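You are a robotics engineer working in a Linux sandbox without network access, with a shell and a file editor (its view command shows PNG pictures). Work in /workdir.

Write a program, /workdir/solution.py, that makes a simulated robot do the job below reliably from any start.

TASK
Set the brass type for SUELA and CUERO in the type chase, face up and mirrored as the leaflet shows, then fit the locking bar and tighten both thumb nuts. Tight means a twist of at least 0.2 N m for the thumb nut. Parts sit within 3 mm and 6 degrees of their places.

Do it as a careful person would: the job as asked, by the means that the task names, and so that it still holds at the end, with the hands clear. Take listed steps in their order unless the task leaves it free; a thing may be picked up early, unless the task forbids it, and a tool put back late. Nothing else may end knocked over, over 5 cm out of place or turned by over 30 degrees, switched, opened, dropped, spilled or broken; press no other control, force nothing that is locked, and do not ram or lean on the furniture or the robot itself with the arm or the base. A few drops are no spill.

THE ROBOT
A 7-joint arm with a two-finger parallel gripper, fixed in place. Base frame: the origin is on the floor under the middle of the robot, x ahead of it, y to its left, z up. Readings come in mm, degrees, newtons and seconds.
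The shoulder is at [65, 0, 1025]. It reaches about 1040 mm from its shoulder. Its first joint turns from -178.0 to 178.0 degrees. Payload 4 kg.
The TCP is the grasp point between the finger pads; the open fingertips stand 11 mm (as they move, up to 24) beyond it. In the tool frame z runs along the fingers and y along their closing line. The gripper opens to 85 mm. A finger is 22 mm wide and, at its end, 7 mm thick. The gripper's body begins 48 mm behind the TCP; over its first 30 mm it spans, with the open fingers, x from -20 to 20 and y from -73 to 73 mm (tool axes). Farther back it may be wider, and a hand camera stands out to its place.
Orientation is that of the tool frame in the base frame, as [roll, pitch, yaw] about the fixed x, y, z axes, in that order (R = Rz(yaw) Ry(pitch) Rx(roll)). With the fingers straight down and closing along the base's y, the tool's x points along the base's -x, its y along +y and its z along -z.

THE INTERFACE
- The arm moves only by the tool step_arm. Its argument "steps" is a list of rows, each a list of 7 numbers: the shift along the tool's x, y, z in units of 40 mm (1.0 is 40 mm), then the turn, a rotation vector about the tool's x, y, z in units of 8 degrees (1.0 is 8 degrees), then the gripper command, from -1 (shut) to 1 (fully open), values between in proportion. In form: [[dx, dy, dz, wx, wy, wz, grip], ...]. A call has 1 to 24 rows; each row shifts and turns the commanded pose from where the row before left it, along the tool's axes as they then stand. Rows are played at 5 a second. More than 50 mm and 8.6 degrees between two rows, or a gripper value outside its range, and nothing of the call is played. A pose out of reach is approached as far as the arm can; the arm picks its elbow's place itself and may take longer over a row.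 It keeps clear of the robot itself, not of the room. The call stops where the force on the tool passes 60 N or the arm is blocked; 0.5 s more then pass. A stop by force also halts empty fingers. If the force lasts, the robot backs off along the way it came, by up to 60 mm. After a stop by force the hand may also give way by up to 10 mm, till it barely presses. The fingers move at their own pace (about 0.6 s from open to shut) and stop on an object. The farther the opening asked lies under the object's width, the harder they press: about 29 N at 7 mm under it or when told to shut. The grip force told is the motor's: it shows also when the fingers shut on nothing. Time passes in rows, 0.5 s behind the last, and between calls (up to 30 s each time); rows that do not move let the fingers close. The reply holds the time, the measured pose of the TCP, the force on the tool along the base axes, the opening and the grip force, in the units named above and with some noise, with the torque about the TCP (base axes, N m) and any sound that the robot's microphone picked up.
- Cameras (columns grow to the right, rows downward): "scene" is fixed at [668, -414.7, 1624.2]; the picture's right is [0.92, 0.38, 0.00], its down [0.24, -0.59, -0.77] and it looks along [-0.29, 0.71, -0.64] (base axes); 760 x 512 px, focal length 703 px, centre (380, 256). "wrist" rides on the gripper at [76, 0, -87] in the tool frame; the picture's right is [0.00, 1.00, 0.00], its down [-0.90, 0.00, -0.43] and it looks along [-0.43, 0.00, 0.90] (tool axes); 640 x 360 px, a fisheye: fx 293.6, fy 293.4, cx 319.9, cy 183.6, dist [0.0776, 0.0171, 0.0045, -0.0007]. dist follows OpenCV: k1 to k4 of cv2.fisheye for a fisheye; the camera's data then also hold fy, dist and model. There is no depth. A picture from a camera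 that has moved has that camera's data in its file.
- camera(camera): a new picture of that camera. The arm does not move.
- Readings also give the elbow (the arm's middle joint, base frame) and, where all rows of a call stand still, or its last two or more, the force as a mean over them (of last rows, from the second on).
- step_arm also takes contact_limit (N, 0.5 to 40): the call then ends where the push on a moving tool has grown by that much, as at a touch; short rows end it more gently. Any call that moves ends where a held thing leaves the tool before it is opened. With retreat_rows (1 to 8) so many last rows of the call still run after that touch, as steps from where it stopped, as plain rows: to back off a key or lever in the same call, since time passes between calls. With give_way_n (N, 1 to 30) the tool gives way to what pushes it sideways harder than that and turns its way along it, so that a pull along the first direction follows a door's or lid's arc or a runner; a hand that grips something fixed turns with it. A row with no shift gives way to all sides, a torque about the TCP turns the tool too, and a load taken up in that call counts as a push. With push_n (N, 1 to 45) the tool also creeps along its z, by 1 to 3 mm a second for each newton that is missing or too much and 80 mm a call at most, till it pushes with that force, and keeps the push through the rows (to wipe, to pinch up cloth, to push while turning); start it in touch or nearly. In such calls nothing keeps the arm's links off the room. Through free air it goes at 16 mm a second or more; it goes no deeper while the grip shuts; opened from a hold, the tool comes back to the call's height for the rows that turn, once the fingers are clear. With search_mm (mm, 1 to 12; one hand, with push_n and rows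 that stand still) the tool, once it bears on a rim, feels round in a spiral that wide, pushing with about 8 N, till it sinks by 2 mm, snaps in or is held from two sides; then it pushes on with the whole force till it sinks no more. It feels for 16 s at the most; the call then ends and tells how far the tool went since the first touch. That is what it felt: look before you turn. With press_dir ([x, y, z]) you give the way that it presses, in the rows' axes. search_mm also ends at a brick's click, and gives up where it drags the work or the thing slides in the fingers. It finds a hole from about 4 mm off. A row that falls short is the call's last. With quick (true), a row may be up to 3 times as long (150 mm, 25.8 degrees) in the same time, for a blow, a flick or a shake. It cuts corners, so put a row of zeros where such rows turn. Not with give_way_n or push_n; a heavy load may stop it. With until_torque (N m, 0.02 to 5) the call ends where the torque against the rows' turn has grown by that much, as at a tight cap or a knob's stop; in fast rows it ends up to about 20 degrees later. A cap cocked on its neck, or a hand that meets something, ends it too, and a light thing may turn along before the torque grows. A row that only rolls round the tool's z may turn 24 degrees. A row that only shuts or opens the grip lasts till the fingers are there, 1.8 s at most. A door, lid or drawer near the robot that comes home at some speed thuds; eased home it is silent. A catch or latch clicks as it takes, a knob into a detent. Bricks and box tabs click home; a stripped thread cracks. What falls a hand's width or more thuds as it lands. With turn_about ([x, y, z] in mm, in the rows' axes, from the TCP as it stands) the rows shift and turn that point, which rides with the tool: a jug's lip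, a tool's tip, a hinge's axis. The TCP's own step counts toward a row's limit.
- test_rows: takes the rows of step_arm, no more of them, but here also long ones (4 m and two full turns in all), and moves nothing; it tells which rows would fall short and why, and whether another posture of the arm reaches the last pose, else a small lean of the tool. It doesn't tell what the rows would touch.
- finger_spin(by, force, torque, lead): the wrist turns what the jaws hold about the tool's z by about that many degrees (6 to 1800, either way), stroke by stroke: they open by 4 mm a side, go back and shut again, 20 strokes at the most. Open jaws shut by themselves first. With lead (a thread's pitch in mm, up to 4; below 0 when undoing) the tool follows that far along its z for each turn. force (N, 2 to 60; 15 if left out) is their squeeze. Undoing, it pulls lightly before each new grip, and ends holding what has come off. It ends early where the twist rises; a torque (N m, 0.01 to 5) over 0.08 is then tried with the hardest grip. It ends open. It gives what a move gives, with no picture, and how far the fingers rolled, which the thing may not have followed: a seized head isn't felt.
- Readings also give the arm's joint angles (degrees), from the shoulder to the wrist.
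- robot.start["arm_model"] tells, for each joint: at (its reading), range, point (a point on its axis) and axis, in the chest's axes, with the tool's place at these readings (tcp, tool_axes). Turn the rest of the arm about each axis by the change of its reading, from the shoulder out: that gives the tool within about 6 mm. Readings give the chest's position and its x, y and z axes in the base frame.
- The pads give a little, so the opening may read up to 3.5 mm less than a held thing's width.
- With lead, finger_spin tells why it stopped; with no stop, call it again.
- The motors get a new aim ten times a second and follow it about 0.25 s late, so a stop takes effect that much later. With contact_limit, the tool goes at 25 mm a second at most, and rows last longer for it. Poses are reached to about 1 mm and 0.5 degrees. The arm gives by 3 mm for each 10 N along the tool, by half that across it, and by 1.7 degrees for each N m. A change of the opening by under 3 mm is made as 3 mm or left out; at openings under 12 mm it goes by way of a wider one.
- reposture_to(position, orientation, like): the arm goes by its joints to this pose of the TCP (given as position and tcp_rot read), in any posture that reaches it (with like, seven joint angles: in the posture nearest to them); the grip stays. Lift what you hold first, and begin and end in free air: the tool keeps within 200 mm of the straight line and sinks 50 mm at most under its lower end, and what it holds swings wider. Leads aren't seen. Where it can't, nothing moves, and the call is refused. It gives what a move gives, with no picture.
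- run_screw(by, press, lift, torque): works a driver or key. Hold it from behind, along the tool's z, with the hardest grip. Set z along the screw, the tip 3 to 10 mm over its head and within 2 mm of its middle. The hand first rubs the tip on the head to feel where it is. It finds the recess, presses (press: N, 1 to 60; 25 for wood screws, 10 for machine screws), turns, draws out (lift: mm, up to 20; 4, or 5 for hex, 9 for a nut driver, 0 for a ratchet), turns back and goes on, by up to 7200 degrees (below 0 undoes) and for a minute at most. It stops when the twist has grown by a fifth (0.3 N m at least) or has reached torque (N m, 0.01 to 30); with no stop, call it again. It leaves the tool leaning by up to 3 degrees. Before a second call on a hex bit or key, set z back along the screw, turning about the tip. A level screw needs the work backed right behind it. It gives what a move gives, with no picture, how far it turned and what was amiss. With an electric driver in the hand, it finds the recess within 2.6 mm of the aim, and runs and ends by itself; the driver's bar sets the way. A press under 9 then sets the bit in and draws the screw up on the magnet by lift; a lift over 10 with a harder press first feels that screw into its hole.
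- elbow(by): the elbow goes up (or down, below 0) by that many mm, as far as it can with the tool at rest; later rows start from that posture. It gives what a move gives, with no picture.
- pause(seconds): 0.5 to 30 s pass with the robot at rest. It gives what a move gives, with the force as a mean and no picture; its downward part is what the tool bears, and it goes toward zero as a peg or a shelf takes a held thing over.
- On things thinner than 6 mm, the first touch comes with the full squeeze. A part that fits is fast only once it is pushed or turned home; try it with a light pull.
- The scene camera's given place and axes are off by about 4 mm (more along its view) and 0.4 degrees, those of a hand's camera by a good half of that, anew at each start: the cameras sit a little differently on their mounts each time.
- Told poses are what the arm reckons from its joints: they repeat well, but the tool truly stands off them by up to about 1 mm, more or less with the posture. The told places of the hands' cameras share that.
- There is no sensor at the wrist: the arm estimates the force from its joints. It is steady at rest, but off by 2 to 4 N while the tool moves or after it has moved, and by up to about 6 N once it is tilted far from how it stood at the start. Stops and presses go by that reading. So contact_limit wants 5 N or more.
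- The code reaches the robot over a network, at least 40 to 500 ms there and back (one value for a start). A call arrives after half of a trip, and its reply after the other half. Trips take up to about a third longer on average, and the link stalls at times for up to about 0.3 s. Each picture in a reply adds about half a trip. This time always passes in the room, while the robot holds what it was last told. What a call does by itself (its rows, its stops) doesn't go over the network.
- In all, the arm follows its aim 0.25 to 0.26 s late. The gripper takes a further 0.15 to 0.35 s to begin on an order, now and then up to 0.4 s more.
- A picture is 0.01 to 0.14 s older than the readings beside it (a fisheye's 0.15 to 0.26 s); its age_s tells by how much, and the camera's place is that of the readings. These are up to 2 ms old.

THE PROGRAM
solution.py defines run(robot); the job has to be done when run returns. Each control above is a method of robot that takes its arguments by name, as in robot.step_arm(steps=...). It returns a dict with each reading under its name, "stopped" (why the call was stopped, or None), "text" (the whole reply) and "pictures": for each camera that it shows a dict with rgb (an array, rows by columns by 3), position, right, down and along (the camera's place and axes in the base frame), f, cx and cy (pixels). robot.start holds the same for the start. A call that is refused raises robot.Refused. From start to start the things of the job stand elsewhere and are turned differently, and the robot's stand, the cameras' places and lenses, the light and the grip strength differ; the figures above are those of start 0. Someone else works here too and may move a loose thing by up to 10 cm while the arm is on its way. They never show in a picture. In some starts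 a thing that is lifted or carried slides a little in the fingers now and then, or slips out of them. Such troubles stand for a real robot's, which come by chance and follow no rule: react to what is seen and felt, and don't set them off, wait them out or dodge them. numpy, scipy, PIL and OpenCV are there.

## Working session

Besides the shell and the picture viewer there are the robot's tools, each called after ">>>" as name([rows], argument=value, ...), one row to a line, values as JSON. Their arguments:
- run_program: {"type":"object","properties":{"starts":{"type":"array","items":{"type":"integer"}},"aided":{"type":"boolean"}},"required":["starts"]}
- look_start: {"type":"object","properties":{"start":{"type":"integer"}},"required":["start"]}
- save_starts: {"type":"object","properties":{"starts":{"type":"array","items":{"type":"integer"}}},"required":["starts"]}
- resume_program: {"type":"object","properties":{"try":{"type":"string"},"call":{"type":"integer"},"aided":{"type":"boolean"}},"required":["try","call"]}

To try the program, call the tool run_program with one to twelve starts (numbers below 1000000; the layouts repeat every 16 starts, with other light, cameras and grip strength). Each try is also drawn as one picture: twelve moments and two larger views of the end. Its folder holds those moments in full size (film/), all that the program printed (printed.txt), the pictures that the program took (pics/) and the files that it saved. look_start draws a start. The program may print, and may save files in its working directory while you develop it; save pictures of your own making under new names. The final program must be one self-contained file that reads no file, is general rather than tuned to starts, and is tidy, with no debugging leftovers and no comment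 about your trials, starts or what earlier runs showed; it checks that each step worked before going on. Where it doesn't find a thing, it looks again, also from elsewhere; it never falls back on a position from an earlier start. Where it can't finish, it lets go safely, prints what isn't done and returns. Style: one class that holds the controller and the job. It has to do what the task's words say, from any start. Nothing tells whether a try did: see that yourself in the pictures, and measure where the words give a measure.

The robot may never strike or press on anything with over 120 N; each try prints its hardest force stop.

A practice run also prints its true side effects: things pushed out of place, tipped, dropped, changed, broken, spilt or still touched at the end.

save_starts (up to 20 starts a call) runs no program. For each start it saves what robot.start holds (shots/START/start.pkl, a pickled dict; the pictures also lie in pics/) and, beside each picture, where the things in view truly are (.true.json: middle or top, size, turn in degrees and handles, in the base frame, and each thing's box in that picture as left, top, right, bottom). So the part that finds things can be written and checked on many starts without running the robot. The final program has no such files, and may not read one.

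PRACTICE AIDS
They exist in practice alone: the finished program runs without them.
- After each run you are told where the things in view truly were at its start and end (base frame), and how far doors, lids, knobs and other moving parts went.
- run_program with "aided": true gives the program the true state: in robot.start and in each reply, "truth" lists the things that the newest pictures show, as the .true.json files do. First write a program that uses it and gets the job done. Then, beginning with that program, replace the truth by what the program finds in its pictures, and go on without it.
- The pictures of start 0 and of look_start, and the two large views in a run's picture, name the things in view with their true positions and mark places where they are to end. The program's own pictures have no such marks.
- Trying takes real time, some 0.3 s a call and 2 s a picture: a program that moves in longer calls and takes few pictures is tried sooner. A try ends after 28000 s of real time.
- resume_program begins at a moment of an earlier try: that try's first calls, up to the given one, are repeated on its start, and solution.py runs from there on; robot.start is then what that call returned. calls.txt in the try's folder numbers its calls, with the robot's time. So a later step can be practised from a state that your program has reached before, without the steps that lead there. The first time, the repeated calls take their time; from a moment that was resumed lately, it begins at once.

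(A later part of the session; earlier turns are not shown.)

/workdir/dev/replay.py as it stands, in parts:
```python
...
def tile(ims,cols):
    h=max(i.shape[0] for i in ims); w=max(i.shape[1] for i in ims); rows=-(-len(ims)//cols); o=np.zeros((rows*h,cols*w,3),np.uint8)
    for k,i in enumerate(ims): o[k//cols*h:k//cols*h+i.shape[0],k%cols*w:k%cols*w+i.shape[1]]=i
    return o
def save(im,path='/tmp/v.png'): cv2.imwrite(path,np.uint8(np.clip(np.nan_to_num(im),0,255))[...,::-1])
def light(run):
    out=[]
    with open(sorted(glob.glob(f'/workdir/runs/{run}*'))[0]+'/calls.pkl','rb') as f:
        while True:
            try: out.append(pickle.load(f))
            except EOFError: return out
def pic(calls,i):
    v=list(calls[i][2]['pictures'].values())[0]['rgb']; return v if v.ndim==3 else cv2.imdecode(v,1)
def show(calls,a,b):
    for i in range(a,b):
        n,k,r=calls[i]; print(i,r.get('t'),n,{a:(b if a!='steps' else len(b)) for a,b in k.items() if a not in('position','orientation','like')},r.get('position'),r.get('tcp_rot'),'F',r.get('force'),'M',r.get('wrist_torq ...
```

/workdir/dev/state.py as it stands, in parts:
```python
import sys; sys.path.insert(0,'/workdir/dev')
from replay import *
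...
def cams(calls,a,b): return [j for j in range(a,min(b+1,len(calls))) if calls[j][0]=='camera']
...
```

```bash
cd /workdir; for r in 10 13; do echo == $r; grep -A75 "TESTDROP bar" runs/041_start$r/log.txt | grep -v "check_chase\|seated\|review" | cut -c1-300; done
```

```text
== 10
>>> Trouble: TESTDROP bar [344.8, 451.0, 818.4] 28.3 [0.7, 0.0, 1.4]
712 t1314 survey M1.95 T1.89 nut1.83 nut1.54 missing ['bar']
712 t1314 suspects bar[126.29 618.91 751.11] y45.2 s280.50 (err [-219.7  167.9  -28.9] 56) bar[173.79 666.13 751.78] y45.0 s278.39 (err [-172.2  215.1  -28.2] 56) bar[433.4  581.31 748.46] y140.7 s144.63 (err [ 87.4 130.3 -31.5] 152)
727 t1349 examine bar[133.14 630.74 754.58] y-135.2 s282.30 (err [-212.9  179.7  -25.4] -124) stands False z [-0.67  0.68  0.31]
   grasp bar at [-292.91  -23.74   -4.32] ups [-0.    0.95  0.31] tip [-292.91  -23.74  -11.31] y [-1.  0.  0.] z [-0.  0. -1.] w 13.5 cost 59 clear 54.2
>>> Trouble: the fingers missed bar [132.8, 631.4, 772.1] 22.8 [0.1, 1.0, 1.8]
756 t1411 survey M1.95 T1.89 nut1.89 nut1.54 missing ['bar']
756 t1411 suspects bar[152.7  645.48 751.12] y45.1 s283.32 (err [-193.3  194.5  -28.9] 56) bar[127.6  620.09 751.45] y45.3 s283.13 (err [-218.4  169.1  -28.5] 56) bar[172.62 665.4  751.29] y-134.9 s282.96 (err [-173.4  214.4  -28.7] -124) bar[452.4  566.42 746.51] y139.7 s145.57 (err [106.4 115.4 -3
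771 t1450 examine bar[185.63 683.16 754.46] y45.0 s273.54 (err [-160.4  232.2  -25.5] 56) stands False z [-0.68  0.68  0.29]
   grasp bar at [-292.74   50.88   -4.44] ups [ 0.01 -0.96  0.29] tip [-292.74   50.88  -11.4 ] y [-1.  0.  0.] z [-0.  0. -1.] w 13.2 cost 59 clear 40.6
>>> Trouble: the fingers missed bar [186.0, 682.4, 771.1] 22.1 [0.7, 0.0, 2.5]
800 t1512 survey M1.96 nut1.94 T1.89 nut1.54 missing ['bar']
800 t1512 suspects bar[172.8  665.12 751.88] y45.0 s272.93 (err [-173.2  214.1  -28.1] 56) bar[147.52 639.99 751.53] y-134.9 s272.74 (err [-198.5  189.   -28.5] -124) bar[201.86 695.37 750.29] y45.8 s249.34 (err [-144.1  244.4  -29.7] 57) bar[456.11 562.04 747.67] y139.1 s146.73 (err [110.1 111.  -3
815 t1547 examine bar[176.89 678.01 751.41] y45.1 s274.81 (err [-169.1  227.   -28.6] 56) stands False z [-0.68  0.67  0.3 ]
   grasp bar at [-294.96   40.99   -7.49] ups [ 0.   -0.95  0.3 ] tip [-294.96   40.99  -14.47] y [1. 0. 0.] z [ 0.  0. -1.] w 13.4 cost 60 clear 45.4
>>> Trouble: the fingers missed bar [177.0, 678.1, 767.8] 22.1 [0.5, 0.1, 2.0]
844 t1602 survey M1.95 nut1.91 T1.89 nut1.51 missing ['bar']
844 t1602 suspects bar[172.34 665.29 751.31] y44.8 s282.24 (err [-173.7  214.3  -28.7] 56) bar[126.23 619.32 751.  ] y-134.8 s279.68 (err [-219.8  168.3  -29. ] -124) bar[431.57 583.31 747.71] y-41.2 s145.98 (err [ 85.6 132.3 -32.3] -30)
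859 t1638 examine bar[190.37 691.51 751.67] y-135.0 s286.08 (err [-155.6  240.5  -28.3] -124) stands False z [-0.67  0.67  0.31]
   grasp bar at [-294.76   59.46   -7.23] ups [-0.01  0.95  0.31] tip [-294.76   59.46  -14.22] y [ 1. -0.  0.] z [ 0. -0. -1.] w 13.5 cost 60 clear 37.8
>>> Trouble: the fingers missed bar [190.2, 691.0, 768.5] 22.8 [0.5, 0.5, 2.3]
888 t1695 survey M1.96 T1.89 nut1.86 nut1.54 missing ['bar']
888 t1695 suspects bar[172.91 665.09 752.02] y45.0 s277.78 (err [-173.1  214.1  -28. ] 56) bar[127.43 619.84 751.62] y-134.7 s277.23 (err [-218.6  168.8  -28.4] -124) bar[453.19 564.43 748.22] y-41.0 s148.45 (err [107.2 113.4 -31.8] -30)
903 t1731 examine bar[188.14 689.06 751.79] y45.1 s277.87 (err [-157.9  238.1  -28.2] 56) stands False z [-0.68  0.67  0.3 ]
   grasp bar at [-294.61   55.95   -7.11] ups [ 0.   -0.95  0.3 ] tip [-294.61   33.95  -14.19] y [-1. -0.  0.] z [-0. -0. -1.] w 13.4 cost 62 clear 51.0
>>> Trouble: the fingers missed bar [173.7, 674.0, 769.2] 22.1 [1.7, -1.0, 1.0]
932 t1791 survey M1.95 T1.89 nut1.89 nut1.52 missing ['bar']
932 t1791 suspects bar[151.19 643.85 751.28] y-134.7 s284.33 (err [-194.8  192.8  -28.7] -124) bar[173.41 666.63 750.91] y45.2 s284.00 (err [-172.6  215.6  -29.1] 56) bar[465.07 555.11 746.79] y-40.6 s145.24 (err [119.1 104.1 -33.2] -30)
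947 t1827 examine bar[173.37 671.26 753.96] y-134.9 s273.08 (err [-172.6  220.3  -26. ] -124) stands False z [-0.68  0.68  0.28]
   grasp bar at [-292.98   33.7    -4.94] ups [0.   0.96 0.28] tip [-292.97   11.7   -11.82] y [-1. -0.  0.] z [-0. -0. -1.] w 13.1 cost 61 clear 58.1
>>> Trouble: the fingers missed bar [158.2, 655.4, 770.4] 22.1 [-0.1, -0.3, 1.7]
976 t1886 survey M1.95 T1.89 nut1.89 nut1.54 missing ['bar']
976 t1886 suspects bar[145.81 638.25 751.66] y-134.8 s272.11 (err [-200.2  187.3  -28.3] -124) bar[172.82 665.35 751.63] y-134.8 s271.96 (err [-173.2  214.4  -28.4] -124) bar[180.62 674.79 750.1 ] y44.2 s260.61 (err [-165.4  223.8  -29.9] 55) bar[445.55 591.57 745.46] y-40.4 s149.15 (err [ 99.5 140.
991 t1920 examine bar[141.55 648.8  754.12] y-134.9 s274.17 (err [-204.5  197.8  -25.9] -124) stands False z [ 0.71 -0.7   0.07]
   grasp bar at [-299.74   -4.67   -4.78] ups [ 0.   -1.    0.07] tip [-299.37   -4.67   -9.82] y [-1.   -0.   -0.07] z [ 0.07  0.   -1.  ] w 9.0 cost 96 clear 68.4
>>> Trouble: the fingers missed bar [140.6, 649.8, 772.9] 18.0 [-0.4, -0.3, 2.2]
1020 t1979 survey M1.96 nut1.89 T1.89 nut1.54 missing ['bar']
1020 t1979 suspects bar[172.84 665.79 751.59] y44.9 s278.42 (err [-173.2  214.8  -28.4] 56) bar[158.99 651.69 751.9 ] y45.1 s276.84 (err [-187.   200.7  -28.1] 56) bar[442.42 572.98 749.8 ] y141.3 s142.69 (err [ 96.4 122.  -30.2] 152)
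1035 t2013 examine bar[188.38 689.34 751.73] y-134.9 s282.12 (err [-157.6  238.3  -28.3] -124) stands False z [-0.68  0.68  0.29]
   grasp bar at [-295.05   56.77   -7.17] ups [-0.    0.96  0.29] tip [-295.08   78.77  -12.73] y [-1.   -0.    0.07] z [-0.07 -0.   -1.  ] w 13.3 cost 65 clear 36.2
>>> Trouble: the fingers missed bar [205.5, 703.9, 770.0] 22.1 [0.0, -0.6, 1.6]
>>> Not done: the locking bar, a thumb nut, a thumb nut [196.1, 652.6, 939.5] 49.9 [0.5, 0.4, 0.6]
== 13
>>> Trouble: TESTDROP bar [454.4, 294.3, 818.4] 27.7 [-0.4, 0.0, -0.3]
731 t1301 survey nut1.90 M1.89 T1.87 nut1.69 missing ['bar']
731 t1301 suspects bar[450.79 293.   779.96] y-26.4 s202.71 (err [ 0.8 -1.  -0. ] -0) bar[818.35 521.35 749.31] y132.0 s134.34 (err [368.3 227.3 -30.7] 158) bar[774.45 126.46 752.05] y-116.5 s81.84 (err [ 324.5 -167.5  -27.9] -90) bar[718.85  54.16 755.44] y45.1 s75.74 (err [ 268.9 -239.8  -24.6] 71
746 t1334 examine bar[449.63 294.2  780.79] y-26.5 s244.11 (err [-0.4  0.2  0.8] -0) stands False z [0.04 0.08 1.  ]
   grasp bar at [19.79  9.6  21.69] ups [-0.   -0.09  1.  ] tip [61.53 23.5  20.22] y [ 0.32 -0.94  0.09] z [ 0.03 -0.08 -1.  ] w 16.0 cost 42 clear 4.0
752 t1345 take held [-43.76  -0.    22.24] final False lean [-0.04 -0.07 -1.  ] open 16.0 F 25.8 J [ 29.  43.  -8.  85.   9.  57. -67.]
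759 t1356 park bar[451.46 150.89 744.6 ] y7.6 (err [-0.5 -1.1  0.6] 1) z [-0.  0.  1.] lean [ 0.01 -0.   -1.  ] J [  8.  37. -18. 100.  15.  45. -26.]
778 t1382 recognise bar[452.83 151.69 744.6 ] y7.5 s0.64 (err [ 0.8 -0.3  0.6] 1)
778 t1382 recognise bar[452.38 152.28 744.6 ] y7.2 s0.68 (err [0.4 0.3 0.6] 0)
778 t1382 recognise bar[452.42 151.64 744.6 ] y7.2 s0.62 (err [ 0.4 -0.4  0.6] 0)
778 t1382 recognise bar[452.76 151.86 744.6 ] y6.9 s0.55 (err [ 0.8 -0.1  0.6] -0)
778 t1382 examine bar[452.59 151.87 744.6 ] y7.2 (err [ 0.6 -0.1  0.6] 0) stands True z [-0.  0.  1.]
793 t1411 survey barinf nut1.90 M1.89 T1.88 nut1.71 missing []
809 t1436 recognise bar[452.5  151.76 744.6 ] y7.3 s0.66 (err [ 0.5 -0.2  0.6] 0)
815 t1445 take held [ 0.18  0.   21.9 ] final True lean [-0.  0. -1.] open 16.0 F 25.8 J [ 33.  32.  17. 109. -14.  41.  -1.]
821 t1454 hover  TRUE slide [-0.9  0.2  0.5] tilt 1
824 t1460 lower 0 0 22.00 13.63 0 -> False at [ 0.05  0.18 27.33] held [-0.59  0.   22.87] under 13.3 F [0.0, -0.2, -0.9]
831 t1470 press_on -0.20
836 t1478 press_on 0.00
840 t1482 recognise nut[287.53 484.55 747.6 ] y-12.4 s0.67 (err [0.5 0.5 0.6] 110)
   !846 step_arm [287.4, 484.6, 820.6] 0.0 stopped in row 5: the held thing left the tool; the commanded pose is now the measured one
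>>> Trouble: nut slipped out of the fingers [287.4, 484.6, 820.6] 0.0 [-0.4, 0.8, -0.7]
866 t1535 survey M1.90 T1.87 nut1.87 nut1.69 missing []
881 t1562 recognise nut[286.72 479.79 747.6 ] y-30.1 s0.86 (err [0.7 0.8 0.6] 86)
881 t1562 recognise nut[286.2  479.23 747.6 ] y4.3 s0.83 (err [0.2 0.2 0.6] 120)
881 t1562 recognise nut[286.82 479.78 747.6 ] y-23.5 s0.58 (err [0.8 0.8 0.6] 92)
881 t1562 recognise nut[286.31 480.25 747.6 ] y-7.7 s0.83 (err [0.3 1.2 0.6] 108)
881 t1562 examine nut[286.51 479.76 747.6 ] y-30.1 (err [0.5 0.8 0.6] 86) stands True z [0. 0. 1.]
885 t1566 recognise nut[286.13 479.34 747.6 ] y-25.6 s0.61 (err [0.1 0.3 0.6] 90)
891 t1575 take held [ 0.34  0.   20.4 ] final True lean [-0. -0. -1.] open 26.1 F 26.0 J [ 80.  44.  26.  87. -22.  55. -77.]
>>> Trouble: TESTDROP nut [458.9, 248.8, 821.3] 37.8 [-0.3, 0.3, -1.2]
916 t1626 survey M1.89 T1.87 nut1.72 missing ['nut']
916 t1626 suspects nut[458.24 244.7  773.73] y30.8 s84.73 (err [ 0.2 -1.3  5.7] 175) nut[798.14 454.9  771.3 ] y-29.2 s39.63 (err [205.1 170.9  24.3] 127) nut[522.65  60.11 748.24] y85.4 s21.43 (err [  64.7 -185.9  -19.8] -131) nut[619.71 196.41 766.26] y-73.8 s15.06 (err [ 26.7 -87.6  19.3] 82)
931 t1661 examine nut[457.69 245.09 774.32] y-66.6 s89.44 (err [-0.3 -0.9  6.3] 77) stands False z [ 0.13  0.28 -0.95]
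   grasp nut at [ 60.32 -19.5   15.22] ups [-0.21 -0.23 -0.95] tip [ 60.91 -19.73  18.1 ] y [ 0.91 -0.36 -0.21] z [-0.38 -0.47 -0.8 ] w 26.0 cost 117 clear 3.9
>>> Trouble: the fingers missed nut [471.6, 246.3, 796.1] 34.7 [-3.5, 3.6, -1.7]
960 t1719 survey M1.89 T1.88 nut1.61 missing ['nut']
960 t1719 suspects nut[448.9  246.72 776.91] y162.3 s55.08 (err [ 0.9 -0.3 10.9] -45) nut[523.17  64.43 745.61] y-105.8 s22.15 (err [  75.2 -182.6  -20.4] 47) nut[648.11 235.97 769.29] y-142.2 s20.21 (err [ 55.1 -48.   22.3] 14) nut[772.69  83.68 747.52] y51.2 s15.43 (err [ 179.7 -200.3    0.5] -153
975 t1752 examine nut[449.3  246.71 774.  ] y5.5 s86.91 (err [ 1.3 -0.3  8. ] 159) stands False z [-0.04  0.07 -1.  ]
   grasp nut at [ 52.48 -23.58  14.9 ] ups [-0.03 -0.08 -1.  ] tip [ 52.53 -23.72  17.69] y [ 0.35 -0.94 -0.05] z [-0.55 -0.16 -0.82] w 26.0 cost 105 clear 3.1
>>> Trouble: the fingers missed nut [464.6, 238.2, 798.8] 34.7 [-2.7, 0.5, -2.4]
1005 t1814 survey M1.89 T1.87 nut1.69 missing ['nut']
1005 t1814 suspects nut[449.8  249.15 776.45] y168.2 s55.86 (err [ 0.8  1.1 10.4] -42) nut[797.58 453.89 771.11] y175.2 s40.12 (err [204.6 169.9  24.1] -29) nut[527.73  61.44 746.12] y90.1 s23.28 (err [  78.7 -186.6  -19.9] -120) nut[568.02  95.65 746.34] y-65.4 s15.23 (err [ -25.  -188.4   -0.7] 91
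1020 t1845 examine nut[449.81 248.03 773.77] y-47.0 s85.66 (err [0.8 0.  7.8] 103) stands False z [-0.04  0.07 -1.  ]
   grasp nut at [ 52.72 -23.18  14.67] ups [-0.08 -0.02 -1.  ] tip [ 52.89 -23.1   17.78] y [-0.88 -0.47  0.06] z [-0.31  0.48 -0.82] w 26.0 cost 105 clear 3.2
>>> Trouble: the fingers missed nut [448.0, 232.0, 799.4] 34.7 [-3.7, -1.2, 0.7]
1049 t1908 survey M1.89 T1.87 nut1.69 missing ['nut']
1049 t1908 suspects nut[452.32 250.23 775.33] y-61.5 s63.84 (err [1.3 0.2 9.3] 88) nut[797.6  454.23 770.97] y-3.0 s40.49 (err [204.6 170.2  24. ] 153) nut[521.82  60.82 749.04] y-67.5 s25.63 (err [  70.8 -189.2  -17. ] 82) nut[766.37 419.87 770.08] y87.6 s21.96 (err [173.4 135.9  23.1] -116)
1064 t1939 examine nut[451.48 248.93 773.7 ] y-164.3 s81.84 (err [ 0.5 -1.1  7.7] -15) stands False z [-0.07  0.17 -0.98]
   grasp nut at [ 53.18 -21.33  14.6 ] ups [ 0.03  0.18 -0.98] tip [ 57.68 -20.8   17.64] y [-0.26  0.96  0.11] z [ 0.53  0.24 -0.81] w 26.0 cost 113 clear 3.6
>>> Trouble: the fingers missed nut [440.8, 251.2, 799.4] 34.7 [1.1, -1.4, 1.7]
1091 t1996 survey M1.89 T1.86 nut1.67 missing ['nut']
1091 t1996 suspects nut[460.84 254.62 776.61] y-133.2 s67.12 (err [ 0.8  0.6 10.6] 22) nut[517.82  61.92 745.62] y163.8 s20.93 (err [  57.8 -192.1  -20.4] -41) nut[653.91 -23.86 758.79] y-43.7 s15.79 (err [  60.9 -307.9   11.8] 112) nut[541.33 146.43 782.86] y144.7 s14.70 (err [  81.3 -107.6   16.9]
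1106 t2030 examine nut[461.1  253.94 774.49] y69.9 s85.40 (err [ 1.1 -0.1  8.5] -135) stands False z [-0.08  0.12 -0.99]
   grasp nut at [ 53.78 -19.85  15.39] ups [ 0.09 -0.12 -0.99] tip [ 58.22 -20.6   17.55] y [0.1  0.99 0.08] z [ 0.58  0.   -0.82] w 26.0 cost 110 clear 3.2
   !1113 step_arm [453.1, 260.0, 803.6] 0.0 stopped in row 1: the held thing left the tool; the commanded pose is now the measured one
>>> Trouble: nut slipped out of the fingers [453.1, 260.0, 803.6] 0.0 [0.7, -1.2, 1.4]
1135 t2089 survey M1.89 T1.83 nut1.68 missing ['nut']
1135 t2089 suspects nut[478.34 252.78 765.89] y160.8 s70.88 (err [ 1.3  1.8 -0.1] -40) nut[469.75 261.77 775.83] y47.4 s51.40 (err [-7.2 10.8  9.8] -154) nut[522.78  60.6  749.66] y105.7 s25.98 (err [  45.8 -190.4  -16.3] -95) nut[585.8  136.57 760.06] y-88.2 s16.67 (err [  -7.2 -147.4   13.1] 68)
1150 t2123 examine nut[478.48 251.37 773.42] y-12.6 s101.23 (err [1.5 0.4 7.4] 146) stands False z [-0.06 -0.11 -0.99]
   grasp nut at [ 64.58 -21.95  14.32] ups [-0.04  0.12 -0.99] tip [ 66.42 -26.05  16.14] y [-0.91 -0.42  0.04] z [-0.27  0.51 -0.82] w 26.0 cost 107 clear 3.0
>>> Trouble: the fingers missed nut [475.2, 231.9, 796.3] 34.7 [-2.6, -2.1, -1.1]
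1179 t2191 survey M1.89 T1.83 nut1.68 missing ['nut']
1179 t2191 suspects nut[479.39 254.21 770.85] y2.4 s72.98 (err [1.4 0.2 4.9] 159) nut[527.15  61.33 745.65] y107.4 s28.19 (err [  49.1 -192.7  -20.4] -96) nut[585.89 135.65 756.8 ] y68.1 s16.30 (err [  -7.1 -148.3    9.8] -136) nut[685.99  49.5  776.62] y6.6 s14.15 (err [  93.  -234.5   29.6] 163)
1194 t2226 examine nut[477.61 254.41 773.83] y123.8 s95.48 (err [-0.4  0.4  7.8] -79) stands False z [ 0.09 -0.06 -0.99]
   grasp nut at [ 62.83 -21.25  14.73] ups [-0.1   0.05 -0.99] tip [ 62.75 -21.09  19.66] y [ 0.44 -0.9   0.04] z [-0.5  -0.28 -0.82] w 26.0 cost 111 clear 3.5
>>> Trouble: the fingers missed nut [490.9, 252.6, 798.1] 34.7 [-1.7, -1.6, -2.7]
>>> Not done: a thumb nut, a thumb nut [491.0, 253.1, 940.5] 49.9 [-1.2, 0.3, -3.6]
```

```bash
cd /workdir; echo == 7; grep -A45 "TESTDROP E" runs/041_start7/log.txt | grep -v "check_chase\|seated\|review" | cut -c1-300;  echo == 2; grep -A50 "TESTDROP nut" runs/041_start2/log.txt | grep -v "check_chase\|seated\|review" | cut -c1-300 | head -50
```

```text
== 7
>>> Trouble: TESTDROP E [383.7, 473.8, 829.3] 31.9 [-0.7, -0.6, -0.2]
414 t793 survey M1.94 R1.93 T1.89 nut1.82 O1.77 bar1.71 nut1.71 missing ['E']
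414 t793 suspects C[374.83 470.19 758.55] y74.9 s95.12 (err [-28.2  30.2  -5.4] 120) C[382.14 464.35 780.61] y-44.9 s55.79 (err [-20.9  24.4  16.6] 0) C[404.3  490.7  785.63] y46.0 s30.50 (err [ 1.3 50.7 21.6] 91) C[416.12 478.33 800.32] y47.8 s29.26 (err [13.1 38.3 36.3] 93)
429 t824 examine L[375.36 468.77 763.38] y-140.1 s128.18 (err [-21.6 -30.2  -0.6] -95) stands False z [ 0.72 -0.69  0.04]
   grasp L at [ -6.55 -18.85   4.08] ups [ 0.92 -0.38  0.04] tip [ -6.55 -18.85   7.38] y [0.08 0.99 0.14] z [ 0.01  0.14 -0.99] w 25.8 cost 158 clear 1.0
>>> Trouble: the fingers missed L [375.9, 470.0, 795.8] 34.8 [-1.0, 0.3, -0.6]
455 t879 survey M1.94 R1.91 T1.88 O1.77 nut1.74 bar1.73 nut1.69 missing ['E']
455 t879 suspects C[373.44 469.91 758.41] y54.4 s96.51 (err [-28.6  29.9  -5.6] 99) C[380.94 462.8  781.08] y50.9 s49.45 (err [-21.1  22.8  17.1] 96) C[405.64 489.9  787.08] y-45.9 s32.87 (err [ 3.6 49.9 23.1] -1) C[430.69 462.44 807.87] y-134.3 s24.58 (err [28.7 22.4 43.9] -89)
470 t910 examine L[373.82 468.85 763.92] y-137.7 s131.32 (err [-23.2 -30.2  -0.1] -93) stands False z [ 0.66 -0.75 -0.01]
   grasp L at [ -7.48 -19.07   4.62] ups [ 0.92 -0.39 -0.01] tip [ -7.48 -19.07   8.12] y [-0.04 -0.99 -0.14] z [ 0.01  0.14 -0.99] w 23.9 cost 137 clear 1.9
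>>> Trouble: the fingers missed L [374.0, 468.7, 795.4] 32.9 [-0.6, 0.5, -1.6]
498 t968 survey M1.94 R1.93 T1.89 O1.77 nut1.76 bar1.76 nut1.69 missing ['E']
498 t968 suspects C[373.02 468.53 759.01] y-128.7 s94.81 (err [-29.   28.5  -5. ] -84) C[404.6  490.63 784.89] y134.2 s34.97 (err [ 2.6 50.6 20.9] 179) C[411.78 435.41 805.91] y43.2 s24.83 (err [ 9.8 -4.6 41.9] 88) C[421.34 471.57 810.19] y47.6 s24.32 (err [19.3 31.6 46.2] 93)
513 t1001 examine L[373.12 468.81 763.88] y41.2 s135.18 (err [-23.9 -30.2  -0.1] 86) stands False z [-0.69  0.72 -0.02]
   grasp L at [ -7.84 -20.3    4.58] ups [-0.93 -0.36 -0.02] tip [-14.58 -26.27   3.74] y [-0.66  0.75 -0.07] z [ 0.05 -0.05 -1.  ] w 32.7 cost 148 clear 1.8
>>> Trouble: the fingers missed L [365.9, 476.2, 795.4] 42.5 [0.7, -1.1, 0.1]
543 t1067 survey M1.93 R1.92 T1.89 O1.77 bar1.74 nut1.73 nut1.69 missing ['E']
543 t1067 suspects C[377.06 465.75 761.92] y117.7 s75.75 (err [-24.9  25.7  -2.1] 163) C[404.09 490.56 785.43] y45.5 s30.40 (err [ 2.1 50.6 21.4] 91) C[410.9  436.05 801.46] y44.0 s23.41 (err [ 8.9 -3.9 37.5] 89) C[422.15 471.   810.95] y48.9 s21.96 (err [20.2 31.  47. ] 94)
558 t1100 examine L[377.16 464.52 763.96] y40.8 s108.52 (err [-19.8 -34.5  -0. ] 86) stands False z [-0.7   0.71 -0.03]
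   grasp L at [ -2.22 -19.46   4.66] ups [-0.93 -0.37 -0.03] tip [ -9.   -25.38   3.65] y [ 0.66 -0.75  0.07] z [ 0.05 -0.05 -1.  ] w 32.7 cost 169 clear 0.8
>>> Trouble: the fingers missed L [367.7, 474.4, 796.0] 41.5 [-0.3, 0.2, 0.7]
588 t1165 survey M1.94 R1.92 T1.89 nut1.85 O1.77 bar1.72 nut1.70 missing ['E']
588 t1165 suspects C[377.32 465.62 762.09] y-53.3 s74.81 (err [-24.7  25.6  -1.9] -8) C[378.79 464.04 778.5 ] y-49.0 s67.54 (err [-23.2  24.   14.5] -4) C[407.93 487.24 790.17] y95.7 s28.59 (err [ 5.9 47.2 26.2] 141)
603 t1197 examine L[377.44 464.16 763.86] y43.7 s110.83 (err [-19.6 -34.8  -0.1] 89) stands False z [ 0.71 -0.71  0.01]
   grasp L at [ -1.67 -20.35   4.56] ups [-0.93  0.37  0.01] tip [  7.33 -20.51   4.75] y [0.02 1.   0.  ] z [ 0.  0. -1.] w 23.9 cost 168 clear -0.1
608 t1208 take held [ 9.52 -0.   25.42] final False lean [ 0. -0. -1.] open 20.9 F 22.0 J [ 49.  46. -11.  78.  10.  56.  72.]
615 t1230 park L[378.44 329.46 750.11] y34.0 (err [ -18.6 -169.5  -13.9] 79) z [ 0.58 -0.82  0.01] lean [-0. -0. -1.] J [ 38.  35.  -9. 101.   8.  44.  72.]
630 t1253 examine L[379.94 331.5  747.97] y-45.4 s100.23 (err [ -17.1 -167.5  -16. ] -0) stands False z [ 0.58 -0.81 -0.  ]
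   grasp L at [  94.47 -111.81  -11.33] ups [ 1.  0. -0.] tip [  94.47 -111.81   -7.52] y [-0.16 -0.99  0.  ] z [-0.57  0.09 -0.82] w 20.0 cost 41 clear 20.9
635 t1264 take held [ 2.14 -0.   26.92] final False lean [-0.33  0.46 -0.82] open 19.9 F 21.6 J [ 10.  43. -19. 102. -29.  48. -57.]
642 t1278 park L[558.44 329.46 751.8 ] y112.7 (err [ 161.4 -169.5  -12.2] 158) z [0. 0. 1.] lean [ 0.32 -0.75 -0.58] J [  64.   78.   30.   35.   18.   97. -118.]
659 t1307 recognise None
659 t1307 recognise None
659 t1307 recognise None
659 t1307 recognise None
659 t1307 examine A[557.86 332.47 770.11] y22.6 s114.56 (err [ 173.9 -179.5    6.1] 68) stands False z [-0.38  0.92 -0.  ]
   grasp A at [218.82  15.45  10.81] ups [-0. -1. -0.] tip [218.82  15.45  11.12] y [ 0.37  0.93 -0.  ] z [ 0.53 -0.22 -0.82] w 19.0 cost 41 clear 24.5
666 t1324 take held [ 0.35 -0.   23.96] final False lean [ 0.23 -0.53 -0.82] open 19.9 F 21.3 J [60. 64. 26. 52.  9. 80. 65.]
673 t1339 park A[578.44 249.46 751.8 ] y14.3 (err [ 194.4 -262.5  -12.2] 59) z [-0. -0.  1.] lean [-0.21  0.79 -0.58] J [-11.  62. -19.  74. -39.  67. 127.]
688 t1364 recognise U[579.46 247.47 751.8 ] y-76.3 s0.96 (err [ 0.5 -0.5 -0.2] -1)
688 t1364 recognise U[578.57 247.5  751.8 ] y-75.7 s0.96 (err [-0.4 -0.5 -0.2] -1)
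688 t1364 recognise U[578.95 247.92 751.8 ] y-75.7 s0.95 (err [-0.  -0.1 -0.2] -1)
688 t1364 recognise U[579.93 247.88 751.8 ] y-74.4 s0.95 (err [ 0.9 -0.1 -0.2] 1)
688 t1364 examine U[579.23 247.69 751.8 ] y-75.7 (err [ 0.2 -0.3 -0.2] -1) stands True z [0. 0. 1.]
703 t1400 survey Uinf M1.94 R1.93 T1.89 nut1.85 O1.77 bar1.73 nut1.70 missing ['E']
703 t1400 suspects C[405.09 490.65 784.99] y-45.9 s35.43 (err [ 3.1 50.6 21. ] -1) C[432.79 459.14 817.84] y-134.7 s22.88 (err [30.8 19.1 53.8] -90)
== 2
>>> Trouble: TESTDROP nut [467.6, 401.7, 821.4] 37.8 [-0.5, 1.1, 2.7]
1334 t2743 survey M1.95 T1.88 nut1.57 missing ['nut']
1334 t2743 suspects nut[467.62 402.29 781.98] y130.4 s43.44 (err [-0.4  0.3  7. ] 146) nut[388.35 461.09 782.5 ] y130.0 s25.94 (err [-79.7  59.1   7.5] 146) nut[304.71 579.83 745.4 ] y-142.2 s20.67 (err [160.7  89.8  -1.6] -15) nut[340.73 702.91 748.59] y-18.7 s12.85 (err [196.7 212.9   1.6] 108)
1349 t2778 examine nut[468.14 401.9  782.17] y6.2 s88.83 (err [ 0.1 -0.1  7.2] 22) stands False z [-0.09  0.08 -0.99]
   grasp nut at [57.26 -0.35 23.17] ups [-0.09 -0.09 -0.99] tip [57.26 -0.35 23.83] y [-0.11  0.99  0.  ] z [ 0.57  0.06 -0.82] w 26.0 cost 101 clear 5.9
>>> Trouble: the fingers missed nut [457.9, 410.4, 802.6] 34.7 [-0.6, 1.4, 2.0]
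1374 t2834 survey T1.88 M1.86 nut1.57 missing ['nut']
1374 t2834 suspects nut[478.57 402.5  774.45] y54.8 s52.79 (err [ 0.6  3.5 -3.6] 64) nut[412.88 431.88 781.32] y-106.3 s34.52 (err [-65.1  32.9   3.3] -97) nut[391.87 453.14 794.24] y1.4 s27.84 (err [-86.1  54.1  16.2] 10) nut[427.99 468.59 794.04] y-83.0 s27.05 (err [-50.   69.6  16. ] -74)
1389 t2871 examine nut[478.04 398.61 777.72] y-104.1 s91.80 (err [ 0.  -0.4 -0.3] -95) stands False z [-0.15  0.48  0.87]
   grasp nut at [66.13  5.12 18.72] ups [0.44 0.23 0.87] tip [65.89  4.04 11.28] y [ 0.22  0.97 -0.15] z [-0.03 -0.14 -0.99] w 26.0 cost 40 clear 4.2
1394 t2880 take held [-0.13 -0.   16.97] final False lean [-0.12 -0.08 -0.99] open 25.4 F 24.3 J [40. 54. -5. 61.  3. 73. 78.]
1401 t2894 park nut[585.25 346.97 747.5 ] y-67.9 (err [ 2.3 -2.   0.5] -45) z [0. 0. 1.] lean [-0.18  0.45 -0.88] J [ 10.  57. -20.  65. -14.  60.  98.]
1416 t2922 recognise nut[583.77 348.74 747.5 ] y-83.6 s0.83 (err [ 0.8 -0.3  0.5] -61)
1416 t2922 recognise nut[583.24 348.98 747.5 ] y-62.2 s0.58 (err [ 0.2 -0.   0.5] -39)
1416 t2922 recognise nut[582.91 349.04 747.5 ] y-83.9 s0.86 (err [-0.1  0.   0.5] -61)
1416 t2922 recognise nut[583.57 349.19 747.5 ] y-52.6 s0.89 (err [0.6 0.2 0.5] -30)
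1416 t2922 examine nut[583.38 348.99 747.5 ] y-52.6 (err [ 0.4 -0.   0.5] -30) stands True z [0. 0. 1.]
1431 t2953 survey nutinf T1.88 M1.86 nut1.57 missing []
1435 t2963 recognise nut[583.24 348.78 747.5 ] y-39.4 s0.86 (err [ 0.2 -0.2  0.5] -16)
1441 t2973 take held [-0.26  0.   20.6 ] final True lean [-0.  0. -1.] open 25.4 F 25.0 J [ 36.  54.   5.  60.  -4.  66. -68.]
1445 t2977 hover  TRUE slide [-0.2  0.1 -0.1] tilt 0
1448 t2983 lower 80.00 0 22.00 12.00 -> True at [79.66  0.16 32.2 ] held [-0.26  0.   20.6 ] under 15.2 F [-0.5, 0.7, 2.5]
1454 t2990 recognise nut[144.35 489.57 747.5 ] y18.7 s0.69 (err [ 0.3 -0.4  0.5] 146)
   !1460 step_arm [144.4, 489.9, 832.2] 0.0 stopped in row 5: the held thing left the tool; the commanded pose is now the measured one
>>> Trouble: nut slipped out of the fingers [144.4, 489.9, 832.2] 0.0 [-1.7, 2.1, 2.9]
1479 t3037 survey T1.88 M1.85 nut1.55 missing []
1494 t3069 recognise nut[144.2  491.19 747.5 ] y8.4 s0.56 (err [0.2 0.2 0.5] 158)
1494 t3069 recognise nut[144.03 491.66 747.5 ] y5.8 s0.81 (err [0.  0.7 0.5] 156)
1494 t3069 recognise nut[144.42 491.4  747.5 ] y31.8 s0.92 (err [0.4 0.4 0.5] -178)
1494 t3069 recognise nut[144.09 490.7  747.5 ] y29.9 s0.89 (err [ 0.1 -0.3  0.5] 180)
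1494 t3069 examine nut[144.18 491.24 747.5 ] y31.8 (err [0.2 0.2 0.5] -178) stands True z [0. 0. 1.]
1498 t3074 recognise nut[144.3  491.23 747.5 ] y18.0 s0.94 (err [0.3 0.2 0.5] 168)
1504 t3084 take held [-0.05  0.   20.2 ] final True lean [-0.01 -0.   -1.  ] open 25.4 F 24.8 J [74. 40. -9. 93.  7. 49. 81.]
>>> Trouble: TESTDROP nut [382.8, 466.6, 820.8] 37.4 [-0.3, 1.3, 2.3]
1527 t3134 survey T1.89 M1.85 missing ['nut']
1527 t3134 suspects nut[396.91 471.47 776.56] y-52.3 s67.74 (err [-4.1  1.5 -0.4] 132) nut[307.   577.76 745.48] y-141.0 s24.38 (err [-94.  107.8 -31.5] 43) nut[451.06 394.15 774.34] y50.8 s21.72 (err [-33.9   8.2  -6.7] 82) nut[204.55 535.75 763.6 ] y26.2 s12.52 (err [-196.4   65.7  -13.4] -150)
1542 t3170 examine nut[398.94 471.21 783.09] y138.7 s69.01 (err [-2.1  1.2  6.1] -37) stands False z [ 0.26 -0.22 -0.94]
   grasp nut at [-41.17   0.36  24.09] ups [-0.34  0.   -0.94] tip [-41.17   0.36  19.62] y [-0.07  1.    0.  ] z [-0.  0. -1.] w 26.0 cost 98 clear 3.6
1547 t3180 take held [-0.47 -0.   19.71] final False lean [-0.  0. -1.] open 25.7 F 24.6 J [50. 48. -8. 73.  6. 59. 80.]
1554 t3207 park nut[265.25 406.97 747.51] y148.1 (err [ 0.3 -1.   0.5] -37) z [ 0.  0. -1.] lean [-0.28  0.18 -0.94] J [ 33.  40. -25. 102.  -5.  43.  98.]
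1571 t3234 examine nut[264.77 408.36 747.5 ] y0.0 s127.26 (err [-0.2  0.4  0.5] 175) stands True z [0. 0. 1.]
1586 t3267 survey nutinf T1.89 M1.85 missing []
1590 t3277 recognise nut[265.31 408.28 747.5 ] y2.0 s0.67 (err [0.3 0.3 0.5] 177)
1596 t3288 take held [ 0.65  0.   20.3 ] final True lean [-0. -0. -1.] open 25.7 F 24.5 J [ 56.  36. -10. 101.   8.  44. -86.]
1602 t3296 hover  TRUE slide [-0.9 -0.6 -0.4] tilt 0
1605 t3303 lower -80.00 0 22.00 12.00 -> False at [-79.55   0.13  32.3 ] held [ 0.65  0.   20.3 ] under 15.3 F [-1.7, 1.3, 5.1]
>>> The job is done. [371.5, 498.3, 940.4] 50.3 [-1.3, 3.3, 1.4]
```

```bash
cd /workdir; cat > /tmp/g.py <<'E'
import sys; sys.path.insert(0,'/workdir/dev')
from state import *
calls=light('041_start10'); ims=[]
for j in cams(calls,698,727):
    im=pic(calls,j).copy(); cv2.putText(im,str(j),(3,14),0,.5,(255,255,0),1); ims.append(cv2.resize(im,None,fx=.75,fy=.75,interpolation=cv2.INTER_AREA))
save(tile(ims,4))
E
python3 /tmp/g.py; grep -n "step_arm" runs/041_start10/calls.txt | sed -n 1,2p; python3 - <<'E'
import sys; sys.path.insert(0,'/workdir/dev')
from replay import *
calls=light('041_start10'); show(calls,727,742)
E
```

```text
1:1 4.4 s step_arm
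4:4 8.0 s step_arm
727 None camera {'camera': 'wrist'} None None F None M None None None 
728 1352.3 step_arm {'steps': 2} [131.4, 615.8, 832.3] [-180.0, 0.2, 174.0] F [0.3, 0.2, 1.1] M [-0.1, 0.04, -0.25] 22.3 0.1 
729 1355.5 reposture_to {} [132.1, 616.2, 831.4] [-179.9, 0.1, -135.5] F [-0.3, 0.3, 1.7] M [-0.12, -0.1, -0.12] 22.3 0.1 
730 1356.3 step_arm {'steps': 1} [132.6, 630.6, 832.3] [-179.9, 0.0, -135.0] F [1.4, -0.7, 1.8] M [0.11, 0.07, -0.08] 22.3 0.0 
731 1357.5 step_arm {'steps': 3} [132.5, 630.9, 799.7] [-179.9, 0.0, -135.0] F [0.5, 0.2, 1.8] M [0.11, -0.04, -0.14] 22.3 0.1 
732 1360.1 step_arm {'steps': 10, 'contact_limit': 9} [132.5, 631.2, 771.8] [-179.9, 0.0, -135.0] F [0.6, -0.5, 2.2] M [0.04, -0.19, -0.08] 22.3 0.1 
733 1361.5 step_arm {'steps': 1} [132.8, 631.4, 772.1] [179.8, -0.2, -134.9] F [0.3, 1.1, 1.8] M [-0.18, -0.22, -0.01] 0.0 23.0 
734 1362.7 step_arm {'steps': 1} [132.8, 631.4, 772.1] [179.8, -0.2, -134.9] F [0.1, 1.0, 1.8] M [-0.16, -0.25, 0.0] 22.8 0.1 
735 1364.3 step_arm {'steps': 5} [132.6, 631.1, 832.7] [179.8, -0.1, -134.9] F [1.0, -0.3, 2.2] M [0.11, -0.14, -0.17] 22.8 0.1 
736 1365.5 step_arm {'steps': 1} [132.6, 631.0, 831.4] [179.8, -0.2, -134.9] F [0.5, -0.5, 1.9] M [0.11, -0.19, -0.18] 49.9 0.0 
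737 1368.2 step_arm {'steps': 7} [355.9, 441.1, 928.5] [180.0, 0.2, -162.4] F [1.8, -1.3, 1.0] M [0.25, 0.15, 0.04] 49.9 0.2 
738 1372.6 reposture_to {} [357.4, 440.3, 928.6] [-179.9, -0.1, 135.1] F [-0.1, 0.7, 1.4] M [0.07, -0.08, -0.07] 49.9 0.0 
739 1373.4 step_arm {'steps': 1} [357.2, 440.5, 928.7] [-179.9, -0.1, 135.1] F [-0.2, 0.8, 1.3] M [0.06, -0.1, -0.07] 49.9 0.0 
740 1374.5 pause {'seconds': 0.5} [357.2, 440.5, 928.7] [-179.9, -0.1, 135.1] F [-0.2, 0.7, 1.5] M [0.07, -0.09, -0.07] 49.9 0.1 
741 None camera {'camera': 'wrist'} None None F None M None None None 
```

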